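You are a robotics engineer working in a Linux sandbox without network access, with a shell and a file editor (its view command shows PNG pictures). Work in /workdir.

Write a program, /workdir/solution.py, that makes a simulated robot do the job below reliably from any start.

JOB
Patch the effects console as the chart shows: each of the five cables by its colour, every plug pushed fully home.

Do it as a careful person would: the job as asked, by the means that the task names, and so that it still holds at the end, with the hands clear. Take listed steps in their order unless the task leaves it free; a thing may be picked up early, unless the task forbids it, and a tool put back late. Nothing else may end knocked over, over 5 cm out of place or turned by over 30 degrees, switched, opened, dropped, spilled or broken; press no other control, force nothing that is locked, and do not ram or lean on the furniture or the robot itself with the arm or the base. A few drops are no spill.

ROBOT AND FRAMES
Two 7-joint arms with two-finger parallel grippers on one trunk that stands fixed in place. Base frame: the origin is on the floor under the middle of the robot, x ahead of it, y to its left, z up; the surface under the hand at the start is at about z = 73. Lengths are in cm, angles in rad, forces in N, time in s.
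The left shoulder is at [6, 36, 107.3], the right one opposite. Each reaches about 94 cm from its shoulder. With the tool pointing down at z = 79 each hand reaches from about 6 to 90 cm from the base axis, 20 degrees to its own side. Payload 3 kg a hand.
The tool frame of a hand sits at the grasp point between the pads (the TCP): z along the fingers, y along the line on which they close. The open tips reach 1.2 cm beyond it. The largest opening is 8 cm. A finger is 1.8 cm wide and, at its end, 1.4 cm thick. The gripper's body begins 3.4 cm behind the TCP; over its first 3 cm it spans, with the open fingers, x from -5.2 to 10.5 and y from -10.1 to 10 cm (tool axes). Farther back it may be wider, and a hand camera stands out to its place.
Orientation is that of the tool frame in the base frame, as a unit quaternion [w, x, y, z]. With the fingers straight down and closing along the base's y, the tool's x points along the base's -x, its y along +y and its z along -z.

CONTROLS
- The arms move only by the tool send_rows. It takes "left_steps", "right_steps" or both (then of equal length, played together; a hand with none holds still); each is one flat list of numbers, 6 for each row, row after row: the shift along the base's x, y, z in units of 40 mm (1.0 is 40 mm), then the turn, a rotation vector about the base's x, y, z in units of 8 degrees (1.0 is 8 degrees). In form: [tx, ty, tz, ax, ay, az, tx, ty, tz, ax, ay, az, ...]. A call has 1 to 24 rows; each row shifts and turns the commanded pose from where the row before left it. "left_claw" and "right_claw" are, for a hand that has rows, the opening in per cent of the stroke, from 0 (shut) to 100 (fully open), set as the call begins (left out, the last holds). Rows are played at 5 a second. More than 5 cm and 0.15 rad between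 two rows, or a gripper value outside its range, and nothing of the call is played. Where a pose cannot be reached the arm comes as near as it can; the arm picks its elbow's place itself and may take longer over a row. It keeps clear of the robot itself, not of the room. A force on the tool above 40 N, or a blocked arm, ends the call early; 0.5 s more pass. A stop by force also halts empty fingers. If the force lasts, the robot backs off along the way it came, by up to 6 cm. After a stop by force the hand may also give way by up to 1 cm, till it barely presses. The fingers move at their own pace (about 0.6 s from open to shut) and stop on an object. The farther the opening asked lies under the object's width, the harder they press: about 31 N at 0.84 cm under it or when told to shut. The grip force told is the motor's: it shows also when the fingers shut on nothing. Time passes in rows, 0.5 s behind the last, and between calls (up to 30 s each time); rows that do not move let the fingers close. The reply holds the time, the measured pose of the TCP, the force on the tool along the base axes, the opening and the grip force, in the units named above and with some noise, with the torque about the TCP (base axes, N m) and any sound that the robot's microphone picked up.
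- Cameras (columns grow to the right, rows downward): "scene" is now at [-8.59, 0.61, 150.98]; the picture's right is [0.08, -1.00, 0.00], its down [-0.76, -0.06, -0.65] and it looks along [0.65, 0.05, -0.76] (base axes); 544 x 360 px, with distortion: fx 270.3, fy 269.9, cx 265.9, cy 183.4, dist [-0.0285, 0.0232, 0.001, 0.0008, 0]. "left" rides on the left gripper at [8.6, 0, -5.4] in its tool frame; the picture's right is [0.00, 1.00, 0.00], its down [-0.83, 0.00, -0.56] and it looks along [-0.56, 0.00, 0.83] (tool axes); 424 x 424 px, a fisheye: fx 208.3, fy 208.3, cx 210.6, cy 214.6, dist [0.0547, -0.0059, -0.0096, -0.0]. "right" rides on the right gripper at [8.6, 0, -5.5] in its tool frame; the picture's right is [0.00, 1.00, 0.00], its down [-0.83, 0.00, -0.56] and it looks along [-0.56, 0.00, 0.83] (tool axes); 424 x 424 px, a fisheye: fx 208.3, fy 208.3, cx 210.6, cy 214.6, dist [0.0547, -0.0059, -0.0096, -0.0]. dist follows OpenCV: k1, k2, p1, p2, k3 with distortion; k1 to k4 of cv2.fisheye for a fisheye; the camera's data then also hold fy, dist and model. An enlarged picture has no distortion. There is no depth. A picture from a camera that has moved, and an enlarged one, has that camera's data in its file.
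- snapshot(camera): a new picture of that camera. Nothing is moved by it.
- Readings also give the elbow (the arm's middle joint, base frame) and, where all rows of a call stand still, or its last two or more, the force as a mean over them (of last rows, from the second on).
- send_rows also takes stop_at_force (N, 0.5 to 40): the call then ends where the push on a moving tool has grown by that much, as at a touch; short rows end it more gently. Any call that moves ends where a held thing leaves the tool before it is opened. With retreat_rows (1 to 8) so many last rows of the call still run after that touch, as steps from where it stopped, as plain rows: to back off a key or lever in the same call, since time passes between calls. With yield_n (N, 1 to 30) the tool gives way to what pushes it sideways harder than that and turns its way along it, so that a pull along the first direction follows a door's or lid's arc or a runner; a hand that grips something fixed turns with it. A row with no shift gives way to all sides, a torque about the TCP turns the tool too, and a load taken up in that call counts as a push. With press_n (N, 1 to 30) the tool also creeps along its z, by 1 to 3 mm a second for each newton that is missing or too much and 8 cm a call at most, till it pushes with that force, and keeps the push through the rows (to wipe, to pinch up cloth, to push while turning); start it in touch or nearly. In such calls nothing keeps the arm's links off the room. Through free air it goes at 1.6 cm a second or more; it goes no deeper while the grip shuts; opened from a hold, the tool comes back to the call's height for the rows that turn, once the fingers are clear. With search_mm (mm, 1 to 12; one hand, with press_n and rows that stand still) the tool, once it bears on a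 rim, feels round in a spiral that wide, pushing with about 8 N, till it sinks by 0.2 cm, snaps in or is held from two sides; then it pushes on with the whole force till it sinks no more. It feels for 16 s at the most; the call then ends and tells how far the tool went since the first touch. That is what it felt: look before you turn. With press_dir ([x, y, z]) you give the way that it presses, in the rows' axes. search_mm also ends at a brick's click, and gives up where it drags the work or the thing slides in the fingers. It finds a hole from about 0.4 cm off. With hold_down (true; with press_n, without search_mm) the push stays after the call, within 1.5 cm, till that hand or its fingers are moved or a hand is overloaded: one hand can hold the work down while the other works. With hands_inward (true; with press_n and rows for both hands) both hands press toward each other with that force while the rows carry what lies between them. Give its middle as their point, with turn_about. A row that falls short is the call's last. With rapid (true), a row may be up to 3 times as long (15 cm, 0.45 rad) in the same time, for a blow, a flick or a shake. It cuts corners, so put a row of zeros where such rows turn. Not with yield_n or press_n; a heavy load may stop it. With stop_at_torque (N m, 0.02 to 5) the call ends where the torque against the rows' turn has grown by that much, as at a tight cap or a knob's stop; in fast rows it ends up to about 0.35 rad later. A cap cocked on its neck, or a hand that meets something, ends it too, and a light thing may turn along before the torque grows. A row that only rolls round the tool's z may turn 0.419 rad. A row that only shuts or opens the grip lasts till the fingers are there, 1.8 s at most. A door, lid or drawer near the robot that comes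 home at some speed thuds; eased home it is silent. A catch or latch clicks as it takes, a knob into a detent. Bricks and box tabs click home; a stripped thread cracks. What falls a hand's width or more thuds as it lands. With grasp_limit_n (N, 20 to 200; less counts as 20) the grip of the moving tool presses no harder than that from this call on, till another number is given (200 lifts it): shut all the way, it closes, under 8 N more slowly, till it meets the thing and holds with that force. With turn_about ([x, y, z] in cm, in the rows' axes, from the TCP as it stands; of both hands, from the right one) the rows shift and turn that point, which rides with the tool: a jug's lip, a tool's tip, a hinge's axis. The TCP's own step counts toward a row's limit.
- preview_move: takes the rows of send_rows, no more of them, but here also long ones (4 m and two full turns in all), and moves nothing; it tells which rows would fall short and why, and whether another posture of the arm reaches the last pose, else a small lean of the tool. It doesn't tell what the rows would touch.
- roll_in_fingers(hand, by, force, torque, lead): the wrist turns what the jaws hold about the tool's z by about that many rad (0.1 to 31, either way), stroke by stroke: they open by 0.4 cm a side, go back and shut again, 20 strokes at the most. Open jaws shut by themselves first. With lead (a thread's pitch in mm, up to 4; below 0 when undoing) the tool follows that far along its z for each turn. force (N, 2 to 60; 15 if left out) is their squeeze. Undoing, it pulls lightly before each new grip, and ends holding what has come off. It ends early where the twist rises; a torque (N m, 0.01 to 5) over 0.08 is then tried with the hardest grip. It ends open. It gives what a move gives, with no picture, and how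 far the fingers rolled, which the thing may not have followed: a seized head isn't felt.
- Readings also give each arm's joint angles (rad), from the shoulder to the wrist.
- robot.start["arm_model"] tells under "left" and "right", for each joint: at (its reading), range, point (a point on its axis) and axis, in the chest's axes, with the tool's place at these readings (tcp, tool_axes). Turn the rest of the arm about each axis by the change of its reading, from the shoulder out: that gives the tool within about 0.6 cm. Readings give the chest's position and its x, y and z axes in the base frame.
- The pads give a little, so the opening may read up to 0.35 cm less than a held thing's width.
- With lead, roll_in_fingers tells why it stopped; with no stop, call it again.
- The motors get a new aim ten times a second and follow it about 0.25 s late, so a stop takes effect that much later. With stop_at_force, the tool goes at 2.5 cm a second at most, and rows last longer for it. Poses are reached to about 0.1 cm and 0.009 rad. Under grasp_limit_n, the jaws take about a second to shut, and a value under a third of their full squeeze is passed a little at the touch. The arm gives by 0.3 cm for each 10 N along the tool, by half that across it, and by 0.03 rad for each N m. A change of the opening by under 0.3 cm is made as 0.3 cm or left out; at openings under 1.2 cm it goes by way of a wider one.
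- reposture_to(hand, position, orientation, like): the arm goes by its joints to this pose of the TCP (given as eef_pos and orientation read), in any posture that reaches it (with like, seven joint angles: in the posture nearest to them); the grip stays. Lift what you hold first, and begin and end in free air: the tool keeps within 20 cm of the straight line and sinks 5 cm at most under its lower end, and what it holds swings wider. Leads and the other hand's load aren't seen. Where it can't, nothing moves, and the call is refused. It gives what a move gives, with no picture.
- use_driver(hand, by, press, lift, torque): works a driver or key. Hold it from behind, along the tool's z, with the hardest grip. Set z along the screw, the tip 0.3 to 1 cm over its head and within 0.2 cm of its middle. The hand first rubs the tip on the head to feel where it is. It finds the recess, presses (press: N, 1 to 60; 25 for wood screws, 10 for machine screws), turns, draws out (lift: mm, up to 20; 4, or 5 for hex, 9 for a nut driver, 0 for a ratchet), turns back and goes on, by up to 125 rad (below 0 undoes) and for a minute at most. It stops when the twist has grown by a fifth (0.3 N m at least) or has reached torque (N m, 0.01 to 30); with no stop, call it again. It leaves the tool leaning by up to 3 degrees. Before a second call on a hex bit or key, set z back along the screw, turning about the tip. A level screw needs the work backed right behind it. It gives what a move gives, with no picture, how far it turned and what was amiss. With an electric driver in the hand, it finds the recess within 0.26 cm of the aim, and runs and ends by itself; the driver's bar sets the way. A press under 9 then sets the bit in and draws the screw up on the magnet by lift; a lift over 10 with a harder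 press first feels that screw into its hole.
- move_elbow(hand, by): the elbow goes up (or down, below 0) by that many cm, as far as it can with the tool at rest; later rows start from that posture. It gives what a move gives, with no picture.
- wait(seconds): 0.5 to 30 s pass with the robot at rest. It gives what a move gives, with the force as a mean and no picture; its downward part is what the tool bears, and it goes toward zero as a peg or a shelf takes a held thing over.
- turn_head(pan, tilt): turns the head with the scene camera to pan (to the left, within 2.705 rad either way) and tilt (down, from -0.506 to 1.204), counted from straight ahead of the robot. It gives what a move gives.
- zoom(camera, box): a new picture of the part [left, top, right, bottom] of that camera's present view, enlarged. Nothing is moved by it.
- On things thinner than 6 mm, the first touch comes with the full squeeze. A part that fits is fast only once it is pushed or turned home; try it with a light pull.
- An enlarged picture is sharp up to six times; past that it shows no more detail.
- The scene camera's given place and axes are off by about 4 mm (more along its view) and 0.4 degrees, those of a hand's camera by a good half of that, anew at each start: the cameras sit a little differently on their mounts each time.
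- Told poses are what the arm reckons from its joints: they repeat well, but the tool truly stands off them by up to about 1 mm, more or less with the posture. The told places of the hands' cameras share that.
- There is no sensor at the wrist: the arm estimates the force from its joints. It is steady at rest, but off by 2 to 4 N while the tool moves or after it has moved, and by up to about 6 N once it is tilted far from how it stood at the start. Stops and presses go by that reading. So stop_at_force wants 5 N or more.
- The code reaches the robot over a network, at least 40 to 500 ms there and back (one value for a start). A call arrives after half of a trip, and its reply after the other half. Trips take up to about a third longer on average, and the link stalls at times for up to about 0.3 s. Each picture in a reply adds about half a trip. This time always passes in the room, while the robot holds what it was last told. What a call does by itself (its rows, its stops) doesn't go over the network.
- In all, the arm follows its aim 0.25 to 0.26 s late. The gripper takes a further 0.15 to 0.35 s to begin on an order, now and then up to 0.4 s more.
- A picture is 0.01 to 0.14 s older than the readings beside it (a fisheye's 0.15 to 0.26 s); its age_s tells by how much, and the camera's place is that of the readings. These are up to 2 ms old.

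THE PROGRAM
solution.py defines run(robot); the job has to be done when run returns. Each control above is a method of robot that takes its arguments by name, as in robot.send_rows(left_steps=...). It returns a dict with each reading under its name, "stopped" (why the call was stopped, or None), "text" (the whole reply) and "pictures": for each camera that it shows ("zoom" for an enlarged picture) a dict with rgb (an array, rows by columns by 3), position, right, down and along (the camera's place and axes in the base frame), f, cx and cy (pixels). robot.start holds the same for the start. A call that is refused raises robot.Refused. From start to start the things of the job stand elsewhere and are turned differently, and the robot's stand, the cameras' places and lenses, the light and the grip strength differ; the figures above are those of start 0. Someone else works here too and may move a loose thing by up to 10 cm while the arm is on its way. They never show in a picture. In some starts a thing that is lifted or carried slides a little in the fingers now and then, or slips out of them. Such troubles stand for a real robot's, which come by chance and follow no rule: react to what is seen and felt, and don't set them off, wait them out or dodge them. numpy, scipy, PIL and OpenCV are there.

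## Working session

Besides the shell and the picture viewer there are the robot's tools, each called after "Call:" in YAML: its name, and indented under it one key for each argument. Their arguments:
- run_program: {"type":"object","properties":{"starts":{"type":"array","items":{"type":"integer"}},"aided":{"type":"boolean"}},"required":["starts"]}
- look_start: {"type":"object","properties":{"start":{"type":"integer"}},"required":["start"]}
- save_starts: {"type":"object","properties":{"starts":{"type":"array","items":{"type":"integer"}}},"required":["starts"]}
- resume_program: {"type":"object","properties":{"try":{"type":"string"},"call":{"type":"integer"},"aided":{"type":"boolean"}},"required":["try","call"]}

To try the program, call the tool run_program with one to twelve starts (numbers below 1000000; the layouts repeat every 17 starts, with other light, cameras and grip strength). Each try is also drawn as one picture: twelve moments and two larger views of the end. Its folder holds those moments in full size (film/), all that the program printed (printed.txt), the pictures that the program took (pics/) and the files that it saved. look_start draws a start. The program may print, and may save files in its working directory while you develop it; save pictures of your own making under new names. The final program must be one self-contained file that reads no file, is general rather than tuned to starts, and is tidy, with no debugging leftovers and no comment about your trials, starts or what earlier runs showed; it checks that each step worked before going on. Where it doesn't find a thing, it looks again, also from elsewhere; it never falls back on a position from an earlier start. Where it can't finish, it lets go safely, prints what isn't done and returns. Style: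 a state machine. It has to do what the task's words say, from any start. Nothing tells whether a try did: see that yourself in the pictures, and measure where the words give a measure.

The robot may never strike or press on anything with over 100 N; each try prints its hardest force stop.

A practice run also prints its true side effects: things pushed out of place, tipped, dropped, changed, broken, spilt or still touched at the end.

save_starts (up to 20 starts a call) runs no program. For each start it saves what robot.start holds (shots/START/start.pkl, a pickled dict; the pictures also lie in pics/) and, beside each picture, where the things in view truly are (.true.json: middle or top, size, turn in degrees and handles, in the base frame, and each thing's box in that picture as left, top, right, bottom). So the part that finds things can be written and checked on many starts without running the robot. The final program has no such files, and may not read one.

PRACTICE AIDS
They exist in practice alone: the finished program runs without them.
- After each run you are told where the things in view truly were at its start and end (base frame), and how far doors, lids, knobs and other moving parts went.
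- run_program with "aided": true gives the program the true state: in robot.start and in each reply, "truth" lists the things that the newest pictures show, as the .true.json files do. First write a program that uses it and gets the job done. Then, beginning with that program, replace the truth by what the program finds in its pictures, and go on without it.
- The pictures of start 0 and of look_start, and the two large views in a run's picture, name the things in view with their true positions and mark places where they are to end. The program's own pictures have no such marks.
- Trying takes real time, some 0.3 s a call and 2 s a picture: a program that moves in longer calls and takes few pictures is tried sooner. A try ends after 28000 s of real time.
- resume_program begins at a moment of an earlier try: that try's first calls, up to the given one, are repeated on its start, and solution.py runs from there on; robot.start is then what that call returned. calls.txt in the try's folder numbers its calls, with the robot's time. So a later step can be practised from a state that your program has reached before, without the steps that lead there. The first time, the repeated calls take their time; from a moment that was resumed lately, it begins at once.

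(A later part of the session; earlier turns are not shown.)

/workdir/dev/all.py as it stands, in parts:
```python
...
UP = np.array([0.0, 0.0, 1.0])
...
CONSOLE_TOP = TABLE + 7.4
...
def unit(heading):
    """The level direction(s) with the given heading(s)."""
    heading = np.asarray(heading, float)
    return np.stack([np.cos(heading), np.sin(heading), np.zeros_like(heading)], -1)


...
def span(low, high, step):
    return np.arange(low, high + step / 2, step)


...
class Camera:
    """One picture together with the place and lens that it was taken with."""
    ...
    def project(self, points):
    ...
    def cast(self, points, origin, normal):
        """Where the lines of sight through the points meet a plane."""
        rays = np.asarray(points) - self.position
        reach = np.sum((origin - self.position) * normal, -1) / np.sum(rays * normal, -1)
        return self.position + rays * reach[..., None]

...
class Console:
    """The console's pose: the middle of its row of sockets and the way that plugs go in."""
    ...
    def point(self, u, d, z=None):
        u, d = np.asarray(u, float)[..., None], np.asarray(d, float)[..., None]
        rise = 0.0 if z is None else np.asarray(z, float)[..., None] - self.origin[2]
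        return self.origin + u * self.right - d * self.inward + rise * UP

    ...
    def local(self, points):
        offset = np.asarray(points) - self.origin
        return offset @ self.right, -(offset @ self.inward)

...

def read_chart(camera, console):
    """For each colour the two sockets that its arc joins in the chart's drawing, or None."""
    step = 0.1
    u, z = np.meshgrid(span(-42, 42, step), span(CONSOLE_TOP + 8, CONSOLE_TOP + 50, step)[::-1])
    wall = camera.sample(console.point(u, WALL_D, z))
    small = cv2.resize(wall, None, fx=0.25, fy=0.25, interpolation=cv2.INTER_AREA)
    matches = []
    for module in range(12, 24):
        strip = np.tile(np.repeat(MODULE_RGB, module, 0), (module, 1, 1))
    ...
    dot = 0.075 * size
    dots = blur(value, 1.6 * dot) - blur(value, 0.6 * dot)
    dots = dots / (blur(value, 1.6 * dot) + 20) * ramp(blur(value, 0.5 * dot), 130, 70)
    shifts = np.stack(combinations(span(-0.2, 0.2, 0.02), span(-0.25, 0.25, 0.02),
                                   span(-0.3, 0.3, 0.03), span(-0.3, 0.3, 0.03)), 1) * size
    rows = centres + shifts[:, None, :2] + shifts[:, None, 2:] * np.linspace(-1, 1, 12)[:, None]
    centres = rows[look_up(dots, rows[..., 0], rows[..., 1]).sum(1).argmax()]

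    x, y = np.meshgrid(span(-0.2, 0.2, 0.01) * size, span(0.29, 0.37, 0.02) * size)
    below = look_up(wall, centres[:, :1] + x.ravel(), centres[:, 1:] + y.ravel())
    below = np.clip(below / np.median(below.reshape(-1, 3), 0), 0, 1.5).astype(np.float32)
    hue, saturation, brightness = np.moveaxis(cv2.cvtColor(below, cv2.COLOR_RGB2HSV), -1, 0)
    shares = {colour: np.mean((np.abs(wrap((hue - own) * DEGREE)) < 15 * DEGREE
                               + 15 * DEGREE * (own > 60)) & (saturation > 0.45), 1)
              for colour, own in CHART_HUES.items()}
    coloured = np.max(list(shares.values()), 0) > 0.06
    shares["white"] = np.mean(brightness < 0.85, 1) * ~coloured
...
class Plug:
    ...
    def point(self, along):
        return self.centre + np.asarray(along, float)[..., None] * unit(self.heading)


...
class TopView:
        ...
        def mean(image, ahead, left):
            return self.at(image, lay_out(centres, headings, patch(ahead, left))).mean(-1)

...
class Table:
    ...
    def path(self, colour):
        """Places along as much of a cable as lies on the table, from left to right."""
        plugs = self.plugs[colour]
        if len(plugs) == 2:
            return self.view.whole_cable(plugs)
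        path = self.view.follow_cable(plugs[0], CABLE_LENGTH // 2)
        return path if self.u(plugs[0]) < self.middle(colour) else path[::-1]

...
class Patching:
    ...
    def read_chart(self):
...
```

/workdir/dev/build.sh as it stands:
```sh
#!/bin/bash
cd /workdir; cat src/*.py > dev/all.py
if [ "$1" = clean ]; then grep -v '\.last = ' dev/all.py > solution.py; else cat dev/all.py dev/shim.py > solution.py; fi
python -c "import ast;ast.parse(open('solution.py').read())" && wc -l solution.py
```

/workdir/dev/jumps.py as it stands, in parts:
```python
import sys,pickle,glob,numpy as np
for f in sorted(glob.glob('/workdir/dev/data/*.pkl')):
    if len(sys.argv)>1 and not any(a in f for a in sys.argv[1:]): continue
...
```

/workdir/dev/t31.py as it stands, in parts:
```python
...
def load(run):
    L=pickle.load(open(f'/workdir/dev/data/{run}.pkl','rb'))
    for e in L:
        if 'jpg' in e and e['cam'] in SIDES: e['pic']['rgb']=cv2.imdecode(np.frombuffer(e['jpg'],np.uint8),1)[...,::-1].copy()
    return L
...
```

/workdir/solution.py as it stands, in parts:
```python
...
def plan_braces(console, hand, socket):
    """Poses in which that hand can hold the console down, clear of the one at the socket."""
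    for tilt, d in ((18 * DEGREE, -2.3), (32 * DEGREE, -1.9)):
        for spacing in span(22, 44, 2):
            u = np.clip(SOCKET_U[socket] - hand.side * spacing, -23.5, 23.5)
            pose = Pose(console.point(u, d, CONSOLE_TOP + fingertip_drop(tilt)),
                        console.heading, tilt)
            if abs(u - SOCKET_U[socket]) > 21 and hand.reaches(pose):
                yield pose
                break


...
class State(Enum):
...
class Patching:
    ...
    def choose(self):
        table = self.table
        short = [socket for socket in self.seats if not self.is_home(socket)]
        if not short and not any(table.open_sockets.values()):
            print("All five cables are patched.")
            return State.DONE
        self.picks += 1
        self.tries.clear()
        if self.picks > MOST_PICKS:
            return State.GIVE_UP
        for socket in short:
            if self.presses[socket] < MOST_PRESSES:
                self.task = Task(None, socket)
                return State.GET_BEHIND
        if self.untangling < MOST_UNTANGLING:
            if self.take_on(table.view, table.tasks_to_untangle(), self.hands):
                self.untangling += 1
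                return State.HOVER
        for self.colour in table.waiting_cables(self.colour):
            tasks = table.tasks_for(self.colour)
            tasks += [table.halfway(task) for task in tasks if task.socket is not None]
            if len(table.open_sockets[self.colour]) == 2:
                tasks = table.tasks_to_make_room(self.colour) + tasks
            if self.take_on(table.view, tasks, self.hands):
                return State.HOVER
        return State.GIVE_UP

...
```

Call:
run_program:
  starts: [107,64,102,108]
  aided: true

```text
start 107: the program ran to its end; ended at 49 s after 26 calls; force stops 0; side effects: none; picture: runs/047_start107/film.png
truly, at the start (base frame, cm): red patch cable middle [56.2, 21.1, 73.3]; red patch plug middle [68.9, 20.1, 73.7], turned -108.0 degrees; red patch plug middle [67.1, 14.4, 73.7], turned -108.0 degrees; white patch cable middle [67.9, 38.5, 73.3]; white patch plug middle [80.6, 39.3, 73.7], turned -100.0 degrees; white patch plug middle [79.5, 33.4, 73.7], turned -100.0 degrees; green patch cable middle [55.8, -12.6, 73.3]; green patch plug middle [66.7, -6.0, 73.7], turned -73.0 degrees; green patch plug middle [68.5, -11.8, 73.7], turned -73.0 degrees; purple patch cable middle [54.7, 5.5, 73.3]; purple patch plug middle [67.0, 8.9, 73.7], turned -88.0 degrees; purple patch plug middle [67.1, 2.9, 73.7], turned -88.0 degrees; orange patch cable middle [63.3, -25.8, 73.3]; orange patch plug middle [76.0, -24.6, 73.7], turned -99.0 degrees; orange patch plug middle [75.1, -30.6, 73.7], turned -99.0 degrees; effects console middle [80.8, 4.1, 76.7], turned -92.0 degrees
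truly, at the end (base frame, cm): red patch cable middle [56.2, 21.1, 73.3]; red patch plug middle [68.9, 20.1, 73.7], turned -108.0 degrees; red patch plug middle [67.1, 14.4, 73.7], turned -108.0 degrees; white patch cable middle [67.9, 38.5, 73.3]; white patch plug middle [80.6, 39.3, 73.7], turned -100.0 degrees; white patch plug middle [79.5, 33.4, 73.7], turned -100.0 degrees; green patch cable middle [55.8, -12.6, 73.3]; green patch plug middle [66.7, -6.0, 73.7], turned -73.0 degrees; green patch plug middle [68.5, -11.8, 73.7], turned -73.0 degrees; purple patch cable middle [54.7, 5.5, 73.3]; purple patch plug middle [67.0, 8.9, 73.7], turned -88.0 degrees; purple patch plug middle [67.1, 2.9, 73.7], turned -88.0 degrees; orange patch cable middle [63.3, -25.8, 73.3]; orange patch plug middle [76.0, -24.6, 73.7], turned -99.0 degrees; orange patch plug middle [75.1, -30.6, 73.7], turned -99.0 degrees; effects console middle [81.3, 4.1, 76.7], turned -93.0 degrees
-8 0.11/1 0.21/1 0.31/2 0.43/2 0.47/5 0.47/8 0.47/10 0.49/14 0.49/17 0.51/19 0.51/22 0.60/22 0.85/23 0.85/24 1.04/23 1.04/25

start 64: the program ran to its end; ended at 46 s after 26 calls; force stops 0; side effects: none; picture: runs/047_start64/film.png
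truly, at the start (base frame, cm): red patch cable middle [50.3, 20.8, 73.6]; red patch plug middle [63.1, 18.9, 73.7], turned -113.0 degrees; red patch plug middle [60.5, 13.4, 73.7], turned -110.0 degrees; white patch cable middle [51.4, 25.4, 73.3]; white patch plug middle [62.5, 31.6, 73.7], turned -75.0 degrees; white patch plug middle [64.1, 25.8, 73.7], turned -75.0 degrees; green patch cable middle [50.4, -15.2, 73.3]; green patch plug middle [60.1, -7.1, 73.7], turned -65.0 degrees; green patch plug middle [62.9, -12.4, 73.7], turned -64.0 degrees; purple patch cable middle [51.2, -3.3, 73.3]; purple patch plug middle [59.4, 6.4, 73.7], turned -54.0 degrees; purple patch plug middle [63.0, 1.6, 73.7], turned -54.0 degrees; orange patch cable middle [51.8, -18.3, 73.7]; orange patch plug middle [65.6, -18.9, 73.7], turned -104.0 degrees; orange patch plug middle [61.7, -24.8, 73.7], turned -104.0 degrees; effects console middle [76.8, 3.9, 76.7], turned -92.0 degrees
truly, at the end (base frame, cm): red patch cable middle [50.3, 20.8, 73.6]; red patch plug middle [63.1, 18.9, 73.7], turned -113.0 degrees; red patch plug middle [60.5, 13.4, 73.7], turned -110.0 degrees; white patch cable middle [51.4, 25.4, 73.3]; white patch plug middle [62.5, 31.6, 73.7], turned -75.0 degrees; white patch plug middle [64.1, 25.8, 73.7], turned -75.0 degrees; green patch cable middle [50.4, -15.2, 73.3]; green patch plug middle [60.1, -7.1, 73.7], turned -65.0 degrees; green patch plug middle [62.9, -12.4, 73.7], turned -64.0 degrees; purple patch cable middle [51.2, -3.3, 73.3]; purple patch plug middle [59.4, 6.4, 73.7], turned -54.0 degrees; purple patch plug middle [63.0, 1.6, 73.7], turned -54.0 degrees; orange patch cable middle [51.8, -18.3, 73.7]; orange patch plug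 middle [65.6, -18.9, 73.7], turned -104.0 degrees; orange patch plug middle [61.7, -24.8, 73.7], turned -104.0 degrees; effects console middle [77.3, 3.9, 76.7], turned -94.0 degrees
-8 0.09/-0 0.21/-0 0.36/0 0.46/1 0.47/4 0.48/6 0.48/9 0.47/14 0.47/16 0.47/19 0.48/21 0.68/21 0.68/23 0.87/21 0.87/23 1.12/22

start 102: the program ran to its end; ended at 56 s after 26 calls; force stops 0; side effects: none; picture: runs/047_start102/film.png
truly, at the start (base frame, cm): red patch cable middle [42.0, 11.3, 73.3]; red patch plug middle [51.1, 20.2, 73.7], turned -59.0 degrees; red patch plug middle [54.2, 15.0, 73.7], turned -59.0 degrees; white patch cable middle [39.7, 29.8, 73.3]; white patch plug middle [51.9, 33.4, 73.7], turned -87.0 degrees; white patch plug middle [52.2, 27.4, 73.7], turned -87.0 degrees; green patch cable middle [43.2, -15.1, 73.5]; green patch plug middle [51.1, -6.0, 73.7], turned -56.0 degrees; green patch plug middle [55.7, -10.3, 73.7], turned -59.0 degrees; purple patch cable middle [47.3, 0.8, 73.3]; purple patch plug middle [57.4, 8.5, 73.7], turned -66.0 degrees; purple patch plug middle [59.8, 3.0, 73.7], turned -66.0 degrees; orange patch cable middle [43.8, -18.0, 73.5]; orange patch plug middle [56.7, -19.8, 73.7], turned -113.0 degrees; orange patch plug middle [53.9, -25.3, 73.7], turned -109.0 degrees; effects console middle [74.1, 3.0, 76.7], turned -88.0 degrees
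truly, at the end (base frame, cm): red patch cable middle [42.0, 11.3, 73.3]; red patch plug middle [51.1, 20.2, 73.7], turned -59.0 degrees; red patch plug middle [54.2, 15.0, 73.7], turned -59.0 degrees; white patch cable middle [39.7, 29.8, 73.3]; white patch plug middle [51.9, 33.4, 73.7], turned -87.0 degrees; white patch plug middle [52.2, 27.4, 73.7], turned -87.0 degrees; green patch cable middle [43.2, -15.1, 73.5]; green patch plug middle [51.1, -6.0, 73.7], turned -56.0 degrees; green patch plug middle [55.7, -10.3, 73.7], turned -59.0 degrees; purple patch cable middle [47.3, 0.8, 73.3]; purple patch plug middle [57.4, 8.5, 73.7], turned -66.0 degrees; purple patch plug middle [59.8, 3.0, 73.7], turned -66.0 degrees; orange patch cable middle [43.8, -18.0, 73.5]; orange patch plug middle [56.7, -19.8, 73.7], turned -113.0 degrees; orange patch plug middle [53.9, -25.3, 73.7], turned -109.0 degrees; effects console middle [74.5, 3.0, 76.7], turned -89.0 degrees
-8 0.06/0 0.17/0 0.33/0 0.44/-0 0.46/3 0.46/5 0.46/9 0.46/12 0.47/15 0.47/17 0.47/20 0.66/19 0.65/23 0.87/20 0.95/21 0.96/23

start 108: the program crashed; ended at 49 s after 26 calls; force stops 1, the hardest at 40 N; side effects: none; picture: runs/047_start108/film.png
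truly, at the start (base frame, cm): red patch cable middle [49.8, -1.7, 73.3]; red patch plug middle [60.8, 4.7, 73.7], turned -74.0 degrees; red patch plug middle [62.5, -1.1, 73.7], turned -74.0 degrees; white patch cable middle [46.7, 14.1, 73.3]; white patch plug middle [58.6, 18.6, 73.7], turned -83.0 degrees; white patch plug middle [59.3, 12.6, 73.7], turned -83.0 degrees; green patch cable middle [47.5, -29.7, 73.3]; green patch plug middle [57.3, -21.5, 73.7], turned -64.0 degrees; green patch plug middle [59.9, -26.9, 73.7], turned -64.0 degrees; purple patch cable middle [47.4, -13.2, 73.3]; purple patch plug middle [59.9, -10.6, 73.7], turned -92.0 degrees; purple patch plug middle [59.7, -16.6, 73.7], turned -92.0 degrees; orange patch cable middle [62.2, -34.4, 73.3]; orange patch plug middle [73.7, -39.9, 73.7], turned -129.0 degrees; orange patch plug middle [69.9, -44.6, 73.7], turned -129.0 degrees; effects console middle [78.4, -5.8, 76.7], turned -96.0 degrees
truly, at the end (base frame, cm): red patch cable middle [49.8, -1.7, 73.3]; red patch plug middle [60.8, 4.7, 73.7], turned -74.0 degrees; red patch plug middle [62.5, -1.1, 73.7], turned -74.0 degrees; white patch cable middle [46.7, 14.1, 73.3]; white patch plug middle [58.6, 18.6, 73.7], turned -83.0 degrees; white patch plug middle [59.3, 12.6, 73.7], turned -83.0 degrees; green patch cable middle [47.5, -29.7, 73.3]; green patch plug middle [57.3, -21.5, 73.7], turned -64.0 degrees; green patch plug middle [59.9, -26.9, 73.7], turned -64.0 degrees; purple patch cable middle [47.4, -13.2, 73.3]; purple patch plug middle [59.9, -10.6, 73.7], turned -92.0 degrees; purple patch plug middle [59.7, -16.6, 73.7], turned -92.0 degrees; orange patch cable middle [62.2, -34.4, 73.3]; orange patch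 plug middle [73.7, -39.9, 73.7], turned -129.0 degrees; orange patch plug middle [69.9, -44.6, 73.7], turned -129.0 degrees; effects console middle [78.9, -5.8, 76.7], turned -97.0 degrees
Traceback (most recent call last):
  File "solution.py", line 1834, in run
    hand.nudge(-1.5*con.inward)
    ~~~~~~~~~~^^^^^^^^^^^^^^^^^
  File "solution.py", line 882, in nudge
    raise Hindered(stopped)
<run_path>.Hindered: stopped in row 3 (left hand): the force on the tool passed its limit at 40 N (the readings are from after the stop); the commanded pose is now the measured one
```

```bash
cd /workdir; bash dev/build.sh; cat dev/pack.py; cat dev/peaks.py; python dev/peaks.py 046_start107 046_start64 046_start124 046_start132 046_start141 046_start149 046_start158 046_start166 | cut -c1-200; cat dev/runlog.py
```

```text
1895 solution.py
"""pack.py RUN...: keeps a run's log with its pictures (as JPEG) in dev/data."""
import sys,pickle,cv2; sys.path.insert(0,'/workdir/dev')
import runlog
for run in sys.argv[1:]:
    run=run.split('/')[-1]; L=runlog.load(run)
    for e in L:
        if 'file' in e: e['jpg']=cv2.imencode('.jpg',e['pic'].pop('rgb')[...,::-1],[cv2.IMWRITE_JPEG_QUALITY,97,cv2.IMWRITE_JPEG_SAMPLING_FACTOR,cv2.IMWRITE_JPEG_SAMPLING_FACTOR_444])[1].tobytes()
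    pickle.dump(L,open(f'/workdir/dev/data/{run}.pkl','wb'))
import sys,re,glob
for run in sys.argv[1:]:
    L=open(f'/workdir/runs/{run}/notes.txt').read().split('\n'); out=[]; last=''
    for i,l in enumerate(L):
        m=re.search(r'hover -> GRASP (\w+) u\S+ -> (\d+) (\w+)',l)
        if m: last=f"{m[2]}{m[3][0].upper()}"
        m=re.match(r'(\d+-\d+) t\d+ (push) -> (\w+)',l)
        if m:
            T=[tuple(map(float,t)) for t in re.findall(r'\[([-0-9.]+),([-0-9.]+),([-0-9.]+)\|([-0-9]+),([-0-9]+),([-0-9]+)\]',l)][:-1]
            snap=any('snap' in x for x in L[i-2:i])
            if T: out.append((int(last[:-1]),f"{last}:{max(t[3] for t in T):.0f}/{T[-1][3]:.0f}"+('' if snap else 'X')))
    print(run,' '.join(s for _,s in sorted(out)))
046_start107 0L:18/13 1L:16/14 3L:17/12 4L:15/11 5L:16/-1 6R:15/9 7R:19/3 8R:19/3 9R:16/14 10R:17/1
046_start64 0L:18/15 1L:16/12 3L:18/2 4L:16/13 5R:16/1 6R:18/3 7R:10/9 8R:17/12 9R:15/4 10R:18/14
046_start124 0L:16/12 1L:19/16 3L:14/13 4L:20/3 5L:16/14 6R:19/1 7R:16/3 8R:13/13 9R:17/12 10R:16/14
046_start132 0L:16/12 1L:17/3 3L:20/5 3L:22/3X 4L:18/1 5R:18/-1 6R:21/4 7R:14/14 8R:15/-1 9R:17/13 10R:17/14
046_start141 0L:13/12 1L:17/15 3L:16/8 4L:14/12 5L:18/15 6R:14/0 7R:13/13 8R:16/-1 9R:16/15 10R:18/11
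046_start149 0L:16/15 1L:17/14 3L:16/-4X 3L:21/6 4L:17/7 5R:16/-1 6R:18/2 7R:18/15 8R:18/14 9R:12/9 10R:14/10
046_start158 0L:15/2 1L:17/8 3L:19/9 4L:15/13 5R:19/2 6R:17/5 7R:18/12 8R:18/3 9R:13/11 10R:17/16
046_start166 0L:22/1 1L:18/15 3L:16/10 4L:15/12 5R:16/-0 6R:20/15 7R:14/0 8R:19/10 9R:20/2 10R:17/4
import pickle,glob,cv2,numpy as np,sys
def load(run,rgb=True):
    import os
    if not glob.glob(f'/workdir/runs/{run}/pics/*.png') and os.path.exists(f'/workdir/dev/data/{run}.pkl'):
        L=pickle.load(open(f'/workdir/dev/data/{run}.pkl','rb'))
        for e in L:
            if 'jpg' in e: e['pic']['rgb']=cv2.imdecode(np.frombuffer(e['jpg'],np.uint8),1)[...,::-1].copy()
        return L
    L=pickle.load(open(f'/workdir/runs/{run}/log.pkl','rb'))
    P=[e for e in L if 'pic' in e]
    F=[f for f in sorted(glob.glob(f'/workdir/runs/{run}/pics/*.png'),key=lambda f:int(f.split('/')[-1].split('_')[0])) if not f.split('/')[-1].startswith('000_')]
    assert len(F)>=len(P) or True
    for e,f in zip(P,F):
        e['file']=f
        if rgb: e['pic']['rgb']=cv2.imread(f)[...,::-1].copy()
    return L
def pics(run,rgb=True): return {e['n']:e for e in load(run,rgb) if 'file' in e}
if __name__=='__main__':
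    # runlog.py run cols cell n n n ...  -> /tmp/m.png
    P=pics(sys.argv[1]); cols=int(sys.argv[2]); cell=int(sys.argv[3]); ims=[]
    for n in sys.argv[4:]:
        n=min(P,key=lambda k:abs(k-int(n))); i=P[n]['pic']['rgb'][...,::-1].copy(); s=cell/max(i.shape[:2])
        i=cv2.resize(i,None,fx=s,fy=s,interpolation=cv2.INTER_AREA if s<1 else cv2.INTER_CUBIC)
        cv2.putText(i,f"{n} {P[n]['state']}",(3,14),0,0.5,(0,255,255),1); ims.append(i)
    rows=[ims[k:k+cols] for k in range(0,len(ims),cols)]; out=[]
    for r in rows:
        H=max(i.shape[0] for i in r); o=np.zeros((H,cols*cell,3),np.uint8)
        for k,i in enumerate(r): o[:i.shape[0],k*cell:k*cell+i.shape[1]]=i[:,:cell]
        out.append(o)
    cv2.imwrite('/tmp/m.png',np.vstack(out))
```

View /workdir/runs/047_start108/film.png

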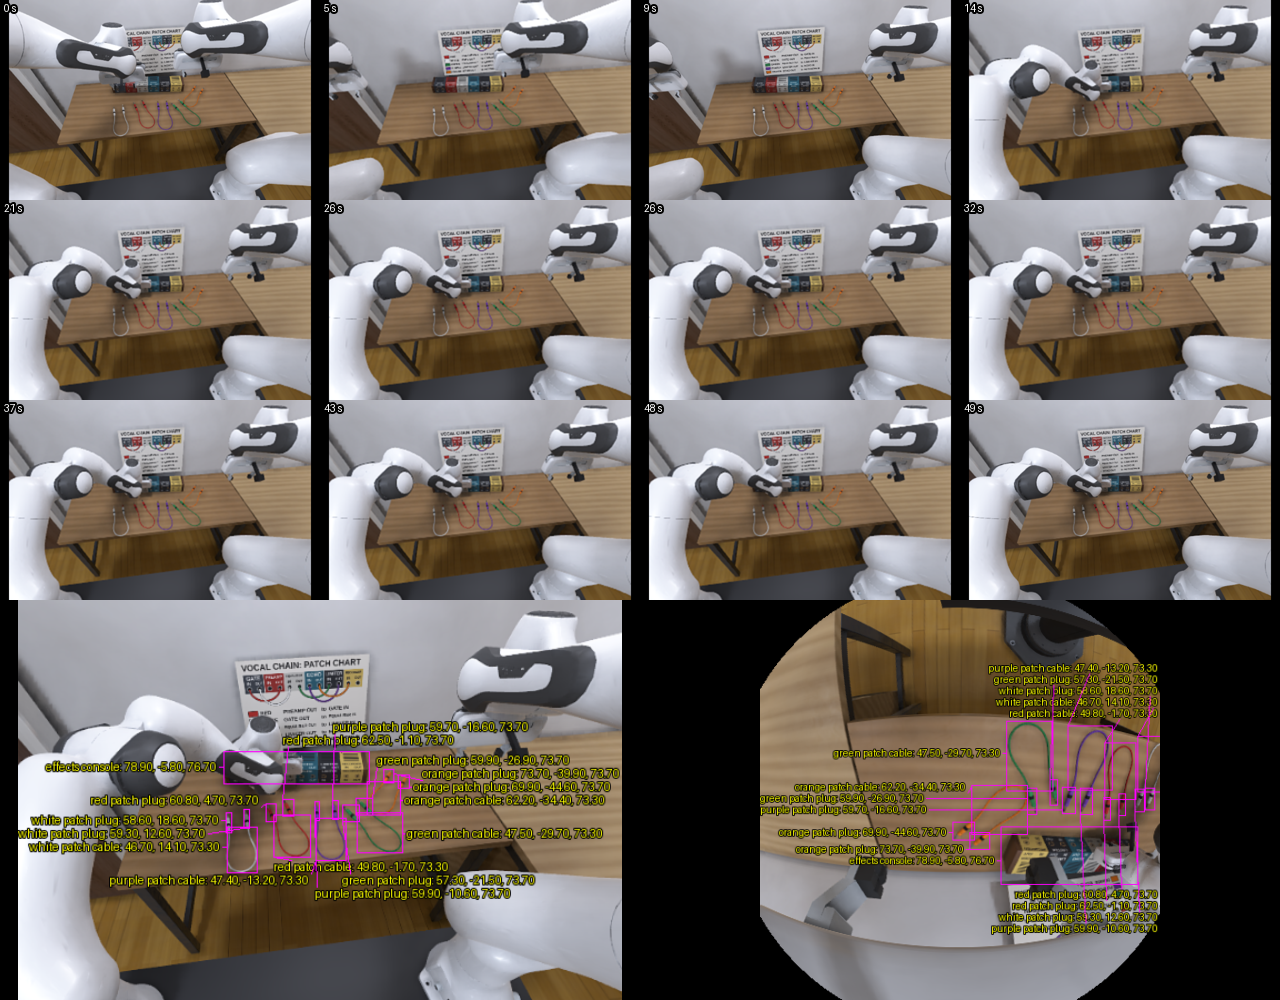

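```bash
cd /workdir; cat > dev/t33.py <<'E'
import sys,glob,pickle; sys.path.insert(0,'/workdir/dev')
src=open('/workdir/dev/all.py').read().replace("    x, y = np.meshgrid(span(-0.2, 0.2, 0.01) * size","    read_chart.c=centres\n    x, y = np.meshgrid(span(-0.2, 0.2, 0.01) * size")
exec(src)
done=set()
for f in sorted(glob.glob('/workdir/dev/data/*.pkl'))[::-1]:
    s=int(f.split('start')[-1][:-4])
    if s%17 in done: continue
    L=pickle.load(open(f,'rb')); T=[e for e in L if e['state']=='table']; P=[e for e in L if e['state']=='read_chart' and 'jpg' in e]
    if not T or not P: continue
    done.add(s%17); e=P[0]; e['pic']['rgb']=cv2.imdecode(np.frombuffer(e['jpg'],np.uint8),1)[...,::-1].copy()
    con=Console(*T[0]['console']); cam=Camera(e['pic'],T[0]['shift']); read_chart(cam,con); c=read_chart.c
    u=-42+c[:,0]*0.1; z=CONSOLE_TOP+50-c[:,1]*0.1
    print(s%17,s,f"width {u[-1]-u[0]:.2f} mid u {u.mean():.2f} z {z.mean():.2f} dz {z[-1]-z[0]:.2f} cam d {con.local(cam.position)[1]:.0f} u {con.local(cam.position)[0]:.0f}")
E
python dev/t33.py | sort -n
```

```text
0 102 width 35.58 mid u -1.33 z 104.13 dz -0.77 cam d 78 u -1
1 1 width 34.82 mid u -0.67 z 106.00 dz -0.77 cam d 76 u 5
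2 2 width 34.82 mid u -1.06 z 105.73 dz -0.38 cam d 76 u -13
3 3 width 34.82 mid u -4.67 z 105.73 dz 0.77 cam d 87 u -10
4 106 width 34.82 mid u -1.73 z 104.38 dz -0.38 cam d 80 u 0
5 158 width 34.82 mid u -0.80 z 105.86 dz 0.77 cam d 85 u 6
6 108 width 34.43 mid u 3.60 z 104.11 dz 1.54 cam d 81 u 3
7 109 width 35.97 mid u -2.93 z 103.86 dz 0.38 cam d 83 u -0
8 8 width 36.35 mid u 2.13 z 103.73 dz 0.00 cam d 84 u 3
9 111 width 36.35 mid u 3.60 z 103.33 dz -1.54 cam d 78 u -9
10 10 width 34.82 mid u 3.33 z 104.38 dz -0.77 cam d 81 u 3
11 113 width 36.74 mid u 2.93 z 102.93 dz -0.38 cam d 81 u 0
12 114 width 34.82 mid u 4.80 z 104.78 dz -0.77 cam d 76 u 10
13 64 width 35.20 mid u -1.06 z 105.33 dz 0.38 cam d 81 u 7
14 14 width 35.97 mid u -0.93 z 104.53 dz -1.15 cam d 83 u -8
15 15 width 35.20 mid u 2.80 z 104.66 dz -0.77 cam d 87 u 7
16 16 width 34.44 mid u -1.08 z 105.90 dz -0.72 cam d 73 u -9
```

```bash
cd /workdir; cat > dev/t34.py <<'E'
import sys,glob,pickle; sys.path.insert(0,'/workdir/dev')
exec(open('/workdir/dev/all.py').read())
import runlog
ims=[]
for run in sys.argv[1:]:
    L=runlog.load(run); T=[e for e in L if e['state']=='table']; con=Console(*T[0]['console'])
    P=[e for e in L if e['state']=='calibrate' and 'pic' in e]+[e for e in L if e['state']=='read_chart' and 'pic' in e][:1]
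    row=[]
    for e in P:
        i=e['pic']['rgb'][...,::-1].copy(); i=cv2.resize(i,None,fx=424/i.shape[0],fy=424/i.shape[0]); row.append(i[:,:560])
    r=np.hstack(row); o=np.zeros((424,1420,3),np.uint8); o[:,:r.shape[1]]=r; ims.append(o)
cv2.imwrite('/tmp/m.png',np.vstack(ims))
E
python dev/t34.py 039_start113 046_start64
```

```text
(no output)
```

View /tmp/m.png

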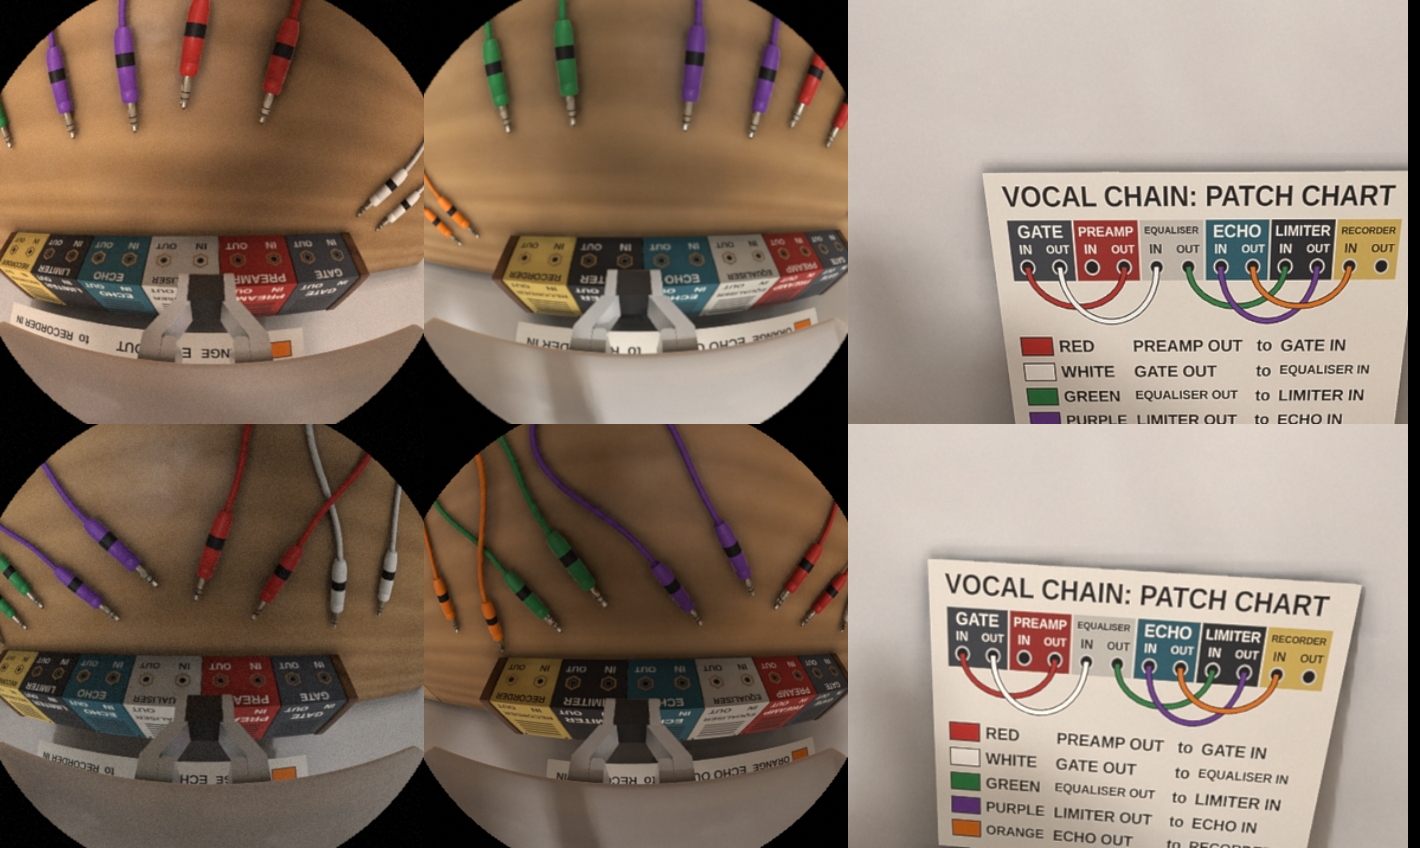

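```bash
cd /workdir; cat > dev/t35.py <<'E'
import sys,glob,pickle; sys.path.insert(0,'/workdir/dev')
src=open('/workdir/dev/all.py').read().replace("    x, y = np.meshgrid(span(-0.2, 0.2, 0.01) * size","    read_chart.c=centres\n    x, y = np.meshgrid(span(-0.2, 0.2, 0.01) * size")
exec(src)
import runlog
for run,px,hp in (('039_start113',[(282,348),(378,325)],None),('046_start64',[(284,352),(376,329)],(118,404))):
    L=runlog.load(run); T=[e for e in L if e['state']=='table']; con=Console(*T[0]['console'])
    P=[Camera(e['pic']) for e in L if e['state']=='calibrate' and 'pic' in e]
    H=Camera([e for e in L if e['state']=='read_chart' and 'pic' in e][0]['pic'],T[0]['shift']); s=H.rgb.shape[0]/424
    obs=list(zip(P,px))+([(H,(hp[0]*s,hp[1]*s))] if hp else [])
    r=optimize.least_squares(lambda p:np.concatenate([(np.array(c.project(p))-q)/c.data['f']*200 for c,q in obs]),con.point(-15,-8,84))
    print(run,'swatch',np.round(con.local(r.x),1),round(r.x[2],1),np.round(r.fun,1))
    if hp:
        # plane of the chart from a rectangle of swatches and title corners
        pts={'tl':(928-848,559-424),'tr':(1362-848,586-424),'red':(964-848,733-424),'or':(118,404),'s0':(963-848,653-424),'s11':(1309-848,677-424),'r2':(1317-848,846-424),'l2':(939-848,846-424)}
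        def plane(v):
            n=unit(con.heading+v[1]+np.pi)*np.cos(v[0])+np.sin(v[0])*UP
            out={}
            for k,(a,b) in pts.items():
                ray=H.axes.T@np.array([(a*s-H.data['cx'])/H.data['f'],(b*s-H.data['cy'])/H.data['f'],1])
                out[k]=H.cast(H.position+ray,r.x,n)
            return out
        def res(v):
            o=plane(v); top=o['tr']-o['tl']; top/=np.linalg.norm(top); l=o['l2']-o['tl']; rr=o['r2']-o['tr']
            return [top[2],top@l/np.linalg.norm(l),top@rr/np.linalg.norm(rr)]
        v=optimize.least_squares(res,[0.2,0]); print(np.degrees(v.x),v.fun)
        for k,p in plane(v.x).items(): print(k,np.round(con.local(p),1),round(p[2],1))
E
python dev/t35.py
```

```text
039_start113 swatch [-16.1  -8.6] 84.8 [-0.2 -1.6  0.6  1.9]
046_start64 swatch [-18.7 -10.5] 85.2 [ 0.1 -1.7  0.4  2.1  0.3  0.7]
[15.03594694 -0.23725775] [0.0108637  0.00991263 0.02592544]
tl [-22.7 -17.8] 112.2
tr [ 20.  -17.7] 112.6
red [-19.  -13.4] 96.0
or [-18.8 -10.6] 85.6
s0 [-19.1 -15.5] 103.9
s11 [ 16.7 -15.5] 104.5
r2 [ 20.9 -11. ] 87.8
l2 [-22.1 -10. ] 83.1
```

```bash
cd /workdir; bash dev/build.sh; sed -i 's/((18 \* DEGREE, -2.3), (32 \* DEGREE, -1.9))/((18 * DEGREE, -5.0), (32 * DEGREE, -4.6))/' solution.py; grep -n "18 \* DEGREE, -5.0" solution.py
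python - <<'E'
s=open('/workdir/solution.py').read()
s=s.replace('''        self.picks += 1
        self.tries.clear()''','''        if 3 in self.seats and 4 in self.seats and not short: return State.DONE
        self.picks += 1
        self.tries.clear()''')
open('/workdir/solution.py','w').write(s)
E
```

```text
1895 solution.py
1278:    for tilt, d in ((18 * DEGREE, -5.0), (32 * DEGREE, -4.6)):
```

Call:
run_program:
  starts: [64,149,166,132,5]
  aided: true

```text
start 64: the program ran to its end; ended at 932 s after 512 calls; force stops 1, the hardest at 40 N; side effects: none; picture: runs/048_start64/film.png
truly, at the start (base frame, cm): red patch cable middle [50.3, 20.8, 73.6]; red patch plug middle [63.1, 18.9, 73.7], turned -113.0 degrees; red patch plug middle [60.5, 13.4, 73.7], turned -110.0 degrees; white patch cable middle [51.4, 25.4, 73.3]; white patch plug middle [62.5, 31.6, 73.7], turned -75.0 degrees; white patch plug middle [64.1, 25.8, 73.7], turned -75.0 degrees; green patch cable middle [50.4, -15.2, 73.3]; green patch plug middle [60.1, -7.1, 73.7], turned -65.0 degrees; green patch plug middle [62.9, -12.4, 73.7], turned -64.0 degrees; purple patch cable middle [51.2, -3.3, 73.3]; purple patch plug middle [59.4, 6.4, 73.7], turned -54.0 degrees; purple patch plug middle [63.0, 1.6, 73.7], turned -54.0 degrees; orange patch cable middle [51.8, -18.3, 73.7]; orange patch plug middle [65.6, -18.9, 73.7], turned -104.0 degrees; orange patch plug middle [61.7, -24.8, 73.7], turned -104.0 degrees; effects console middle [76.8, 3.9, 76.7], turned -92.0 degrees
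truly, at the end (base frame, cm): red patch cable middle [58.9, 20.6, 75.5]; red patch plug middle [71.2, 26.1, 77.0], turned -92.0 degrees; red patch plug middle [70.8, 14.1, 77.0], turned -93.0 degrees; white patch cable middle [55.5, 16.0, 74.4]; white patch plug middle [59.0, 32.4, 73.7], turned -26.0 degrees; white patch plug middle [70.5, 10.1, 77.0], turned -92.0 degrees; green patch cable middle [57.9, 0.7, 75.7]; green patch plug middle [70.3, 6.1, 77.0], turned -92.0 degrees; green patch plug middle [69.8, -5.8, 77.0], turned -93.0 degrees; purple patch cable middle [57.8, -3.4, 75.5]; purple patch plug middle [70.1, 2.1, 77.0], turned -92.0 degrees; purple patch plug middle [69.7, -9.8, 77.0], turned -93.0 degrees; orange patch cable middle [46.9, -32.5, 73.3]; orange patch plug middle [59.2, -30.5, 73.7], turned -95.0 degrees; orange patch plug middle [59.2, -37.4, 73.7], turned -100.0 degrees
GRASP: stopped in row 4 (left hand): the held thing left the tool; the commanded pose is now the measured one
picks 14 mishaps 1 failures 1 snapped 7 t 931.7

start 149: the program ran to its end; ended at 940 s after 493 calls; force stops 0; side effects: none; picture: runs/048_start149/film.png
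truly, at the start (base frame, cm): red patch cable middle [50.3, 20.8, 73.6]; red patch plug middle [63.1, 18.9, 73.7], turned -113.0 degrees; red patch plug middle [60.5, 13.4, 73.7], turned -110.0 degrees; white patch cable middle [51.4, 25.4, 73.3]; white patch plug middle [62.5, 31.6, 73.7], turned -75.0 degrees; white patch plug middle [64.1, 25.8, 73.7], turned -75.0 degrees; green patch cable middle [50.4, -15.2, 73.3]; green patch plug middle [60.1, -7.1, 73.7], turned -65.0 degrees; green patch plug middle [62.9, -12.4, 73.7], turned -64.0 degrees; purple patch cable middle [51.2, -3.3, 73.3]; purple patch plug middle [59.4, 6.4, 73.7], turned -54.0 degrees; purple patch plug middle [63.0, 1.6, 73.7], turned -54.0 degrees; orange patch cable middle [51.8, -18.3, 73.7]; orange patch plug middle [65.6, -18.9, 73.7], turned -104.0 degrees; orange patch plug middle [61.7, -24.8, 73.7], turned -104.0 degrees; effects console middle [76.8, 3.9, 76.7], turned -92.0 degrees
truly, at the end (base frame, cm): red patch cable middle [58.8, 20.7, 75.6]; red patch plug middle [71.2, 26.1, 77.0], turned -92.0 degrees; red patch plug middle [70.7, 14.1, 77.0], turned -93.0 degrees; white patch cable middle [55.2, 15.7, 74.5]; white patch plug middle [58.2, 32.2, 73.7], turned -24.0 degrees; white patch plug middle [70.5, 10.1, 77.0], turned -93.0 degrees; green patch cable middle [58.0, 0.7, 75.7]; green patch plug middle [70.3, 6.1, 77.0], turned -92.0 degrees; green patch plug middle [69.9, -5.8, 77.0], turned -93.0 degrees; purple patch cable middle [57.9, -3.3, 75.5]; purple patch plug middle [70.2, 2.1, 77.0], turned -92.0 degrees; purple patch plug middle [69.8, -9.8, 77.0], turned -93.0 degrees; orange patch cable middle [47.7, -33.2, 73.3]; orange patch plug middle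 [60.0, -30.9, 73.7], turned -93.0 degrees; orange patch plug middle [60.1, -37.8, 73.7], turned -99.0 degrees
picks 13 mishaps 0 failures 0 snapped 7 t 939.2

start 166: the program ran to its end; ended at 923 s after 501 calls; force stops 0; side effects: none; picture: runs/048_start166/film.png
truly, at the start (base frame, cm): red patch cable middle [50.3, 20.8, 73.6]; red patch plug middle [63.1, 18.9, 73.7], turned -113.0 degrees; red patch plug middle [60.5, 13.3, 73.7], turned -110.0 degrees; white patch cable middle [51.4, 25.4, 73.3]; white patch plug middle [62.5, 31.6, 73.7], turned -75.0 degrees; white patch plug middle [64.1, 25.8, 73.7], turned -75.0 degrees; green patch cable middle [50.4, -15.2, 73.3]; green patch plug middle [60.1, -7.2, 73.7], turned -65.0 degrees; green patch plug middle [62.9, -12.4, 73.7], turned -64.0 degrees; purple patch cable middle [51.2, -3.3, 73.3]; purple patch plug middle [59.4, 6.4, 73.7], turned -54.0 degrees; purple patch plug middle [63.0, 1.5, 73.7], turned -54.0 degrees; orange patch cable middle [51.8, -18.3, 73.7]; orange patch plug middle [65.6, -19.0, 73.7], turned -104.0 degrees; orange patch plug middle [61.7, -24.8, 73.7], turned -104.0 degrees; effects console middle [76.8, 3.8, 76.7], turned -93.0 degrees
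truly, at the end (base frame, cm): red patch cable middle [59.0, 20.7, 75.5]; red patch plug middle [71.3, 26.1, 77.0], turned -92.0 degrees; red patch plug middle [70.8, 14.1, 77.0], turned -93.0 degrees; white patch cable middle [55.3, 15.9, 74.4]; white patch plug middle [58.5, 32.5, 73.7], turned -25.0 degrees; white patch plug middle [70.5, 10.1, 77.0], turned -93.0 degrees; green patch cable middle [58.0, 0.7, 75.7]; green patch plug middle [70.5, 6.1, 77.0], turned -92.0 degrees; green patch plug middle [69.9, -5.9, 77.0], turned -93.0 degrees; purple patch cable middle [57.8, -3.5, 75.5]; purple patch plug middle [70.2, 2.1, 77.0], turned -92.0 degrees; purple patch plug middle [69.7, -9.9, 77.0], turned -93.0 degrees; orange patch cable middle [47.4, -32.9, 73.3]; orange patch plug middle [59.7, -30.6, 73.7], turned -94.0 degrees; orange patch plug middle [59.7, -37.6, 73.7], turned -100.0 degrees
picks 13 mishaps 0 failures 0 snapped 7 t 922.1

start 132: the program ran to its end; ended at 980 s after 491 calls; force stops 0; side effects: none; picture: runs/048_start132/film.png
truly, at the start (base frame, cm): red patch cable middle [50.3, 20.8, 73.6]; red patch plug middle [63.1, 18.9, 73.7], turned -113.0 degrees; red patch plug middle [60.5, 13.3, 73.7], turned -110.0 degrees; white patch cable middle [51.4, 25.4, 73.3]; white patch plug middle [62.5, 31.6, 73.7], turned -75.0 degrees; white patch plug middle [64.1, 25.8, 73.7], turned -75.0 degrees; green patch cable middle [50.4, -15.2, 73.3]; green patch plug middle [60.1, -7.2, 73.7], turned -65.0 degrees; green patch plug middle [62.9, -12.4, 73.7], turned -64.0 degrees; purple patch cable middle [51.2, -3.3, 73.3]; purple patch plug middle [59.4, 6.4, 73.7], turned -54.0 degrees; purple patch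 plug middle [63.0, 1.5, 73.7], turned -54.0 degrees; orange patch cable middle [51.8, -18.2, 73.7]; orange patch plug middle [65.4, -19.1, 73.7], turned -104.0 degrees; orange patch plug middle [61.7, -24.8, 73.7], turned -105.0 degrees; effects console middle [76.8, 3.8, 76.7], turned -93.0 degrees
truly, at the end (base frame, cm): red patch cable middle [58.9, 20.7, 75.6]; red patch plug middle [71.3, 26.1, 77.0], turned -92.0 degrees; red patch plug middle [70.7, 14.1, 77.0], turned -93.0 degrees; white patch cable middle [55.4, 15.8, 74.4]; white patch plug middle [58.4, 32.4, 73.7], turned -24.0 degrees; white patch plug middle [70.6, 10.1, 77.0], turned -93.0 degrees; green patch cable middle [58.0, 0.7, 75.7]; green patch plug middle [70.3, 6.1, 77.0], turned -92.0 degrees; green patch plug middle [69.9, -5.9, 77.0], turned -93.0 degrees; purple patch cable middle [57.8, -3.4, 75.5]; purple patch plug middle [70.1, 2.1, 77.0], turned -92.0 degrees; purple patch plug middle [69.6, -9.9, 77.0], turned -93.0 degrees; orange patch cable middle [47.3, -32.8, 73.3]; orange patch plug middle [59.6, -30.7, 73.7], turned -94.0 degrees; orange patch plug middle [59.7, -37.6, 73.7], turned -100.0 degrees
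picks 13 mishaps 0 failures 0 snapped 7 t 978.2

start 5: the program ran to its end; ended at 420 s after 238 calls; force stops 1, the hardest at 106 N; side effects: patch rack was pushed out of place; picture: runs/048_start5/film.png
truly, at the start (base frame, cm): red patch cable middle [56.2, 21.1, 73.3]; red patch plug middle [68.9, 20.1, 73.7], turned -108.0 degrees; red patch plug middle [67.1, 14.4, 73.7], turned -108.0 degrees; white patch cable middle [67.9, 38.5, 73.3]; white patch plug middle [80.6, 39.3, 73.7], turned -100.0 degrees; white patch plug middle [79.5, 33.4, 73.7], turned -100.0 degrees; green patch cable middle [55.8, -12.6, 73.3]; green patch plug middle [66.7, -6.0, 73.7], turned -73.0 degrees; green patch plug middle [68.5, -11.8, 73.7], turned -73.0 degrees; purple patch cable middle [54.7, 5.5, 73.3]; purple patch plug middle [67.0, 8.9, 73.7], turned -88.0 degrees; purple patch plug middle [67.1, 2.9, 73.7], turned -88.0 degrees; orange patch cable middle [63.3, -25.8, 73.3]; orange patch plug middle [76.0, -24.6, 73.7], turned -99.0 degrees; orange patch plug middle [75.1, -30.6, 73.7], turned -99.0 degrees; effects console middle [80.8, 4.1, 76.7], turned -92.0 degrees
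truly, at the end (base frame, cm): red patch cable middle [62.8, 56.9, 75.8]; red patch plug middle [77.9, 55.9, 78.2], turned -95.0 degrees; red patch plug middle [67.0, 44.7, 73.8], turned -142.0 degrees; white patch cable middle [65.4, 42.5, 73.3]; white patch plug middle [78.1, 39.4, 73.7], turned -110.0 degrees; white patch plug middle [74.2, 33.8, 73.7], turned -121.0 degrees; green patch cable middle [51.9, -20.4, 73.4]; green patch plug middle [64.2, -17.2, 73.7], turned -92.0 degrees; green patch plug middle [64.2, -25.9, 73.7], turned -101.0 degrees; purple patch cable middle [62.9, 27.2, 78.3]; purple patch plug middle [75.6, 32.0, 78.2], turned -95.0 degrees; purple patch plug middle [74.4, 20.1, 78.2], turned -95.0 degrees; orange patch cable middle [63.3, -25.7, 73.3]; orange patch plug middle [76.0, -24.6, 73.7], turned -99.0 degrees; orange patch plug middle [75.1, -30.6, 73.7], turned -99.0 degrees
gle
    twist = self.view.twist(left, right, paths)
  File "solution.py", line 601, in twist
    leads = self.at(on_top, starts + np.clip(share, 0, 1)[..., None] * steps)
  File "solution.py", line 509, in at
    return look_up(np.asarray(image, np.float32), (u - self.us[0]) / self.STEP,
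                   (d - self.ds[0]) / self.STEP, cv2.BORDER_CONSTANT)
  File "solution.py", line 111, in look_up
    maps = [np.asarray(a, np.float32).reshape(-1, width) for a in (columns, rows)]
            ~~~~~~~~~~~~~~~~~~~~~~~~~~~~~~~~~^^^^^^^^^^^
ValueError: cannot reshape array of size 0 into shape (0)

picks 6 mishaps 2 failures 0 snapped 3 t 417.8
```

```bash
cd /workdir; python dev/pack.py runs/048_* >/dev/null; tail -32 runs/048_start5/notes.txt | cut -c1-330 | head -20; grep -B2 -A2 "stop" runs/048_start64/notes.txt | cut -c1-260 | head -12
```

```text
207-209 t388 release -> UNHOOK 
210-214 t406 unhook -> SURVEY 
215-218 t408 survey -> FIND_CONSOLE con [77.84, 34.4] -4.0 seats 0:0.00 6:0.01 9:0.10 | r(-16,8,-16,0.82) r(-10,10,-15,0.83) o(29,-1,-6,0.78) o(35,0,-6,0.79) g(22,12,-0,0.79) g(31,11,-8,0.78) w(-36,-3,-8,0.84) w(-30,-2,-8,0.84)
219-221 t408 find_console -> SURVEY 
222-224 t408 survey -> FIND_CONSOLE con [77.84, 34.4] -4.0 seats 0:0.00 6:0.01 9:0.10 | r(-16,8,-16,0.82) r(-10,10,-15,0.83) o(29,-1,-6,0.78) o(35,0,-6,0.79) g(22,12,-0,0.79) g(31,11,-8,0.78) w(-36,-3,-8,0.84) w(-30,-2,-8,0.84)
225-235 t418 find_console -> SURVEY 
      noseat 236 0 [1.45, 0.33] 0.09
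236-238 t418 survey -> CHOOSE con [78.21, 34.84] -5.3 seats 0:0.00 6:-0.32 9:-0.44 | r(-10,13,-45,0.74) o(59,-2,-3,0.71) o(65,-2,-3,0.73) g(53,11,3,0.78) g(62,10,-5,0.74) w(-6,3,173,0.55) w(0,5,-25,0.65)
239-238 t418 choose -> EXC 
Traceback (most recent call last):
  File "solution.py", line 1893, in run
    try: j.run()
         ~~~~~^^
  File "solution.py", line 1351, in run
    state = getattr(self, state.name.lower())()
  File "solution.py", line 1871, in g
    r=fn(self); return r
  File "solution.py", line 1494, in choose
    if self.take_on(table.view, table.tasks_to_untangle(), self.hands):
                                ~~~~~~~~~~~~~~~~~~~~~~~^^
142-142 t284 check_grip -> CARRY 
143-145 t288 carry -> BRACE target [-0.11, -0.37, -0.36, 0.3] (np.int64(9), 9)
      stop 152 stopped in row 3 (left hand): the force on the tool passed its limit at 40 N (the readings are from after the  [0.8, 0.1, 3.3] [-2.5, -0.2, -4.1]
146-162 t315 brace -> LINE_UP helper [-20.18, -5.28] [-7.6, 3.9, 30.3] <81.97|1,2> <81.85|1,2> <81.68|-17,27> <81.91|0,2> <81.74|1,2> <81.71|1,4> <81.71|-1,8> <81.71|-9,26> <81.71|-8,30>
      held 164 purple [-0.2, -0.1, -0.34] pitch 0.0 yaw 0.0 | hex [-0.07, 0.04, 0.5]
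--
214-213 t408 choose -> HOVER white u-23 -> [-30.0, 12.0] left at [-22.27, 9.02] head -21 tilt 10 open 2.9 behind 0.5
214-215 t413 hover -> GRASP white u-23 -> [-30.0, 12.0] left at [-22.38, 10.41] head -21 tilt 10 open 2.9 behind 1.3
      stop 219 stopped in row 4 (left hand): the held thing left the tool; the commanded pose is now the measured one [1.4, 1.1, -0.1] [-0.4, 0.1, -2.5]
216-219 t421 grasp -> EXC width 0.0
220-219 t421 recover -> RELEASE 
```

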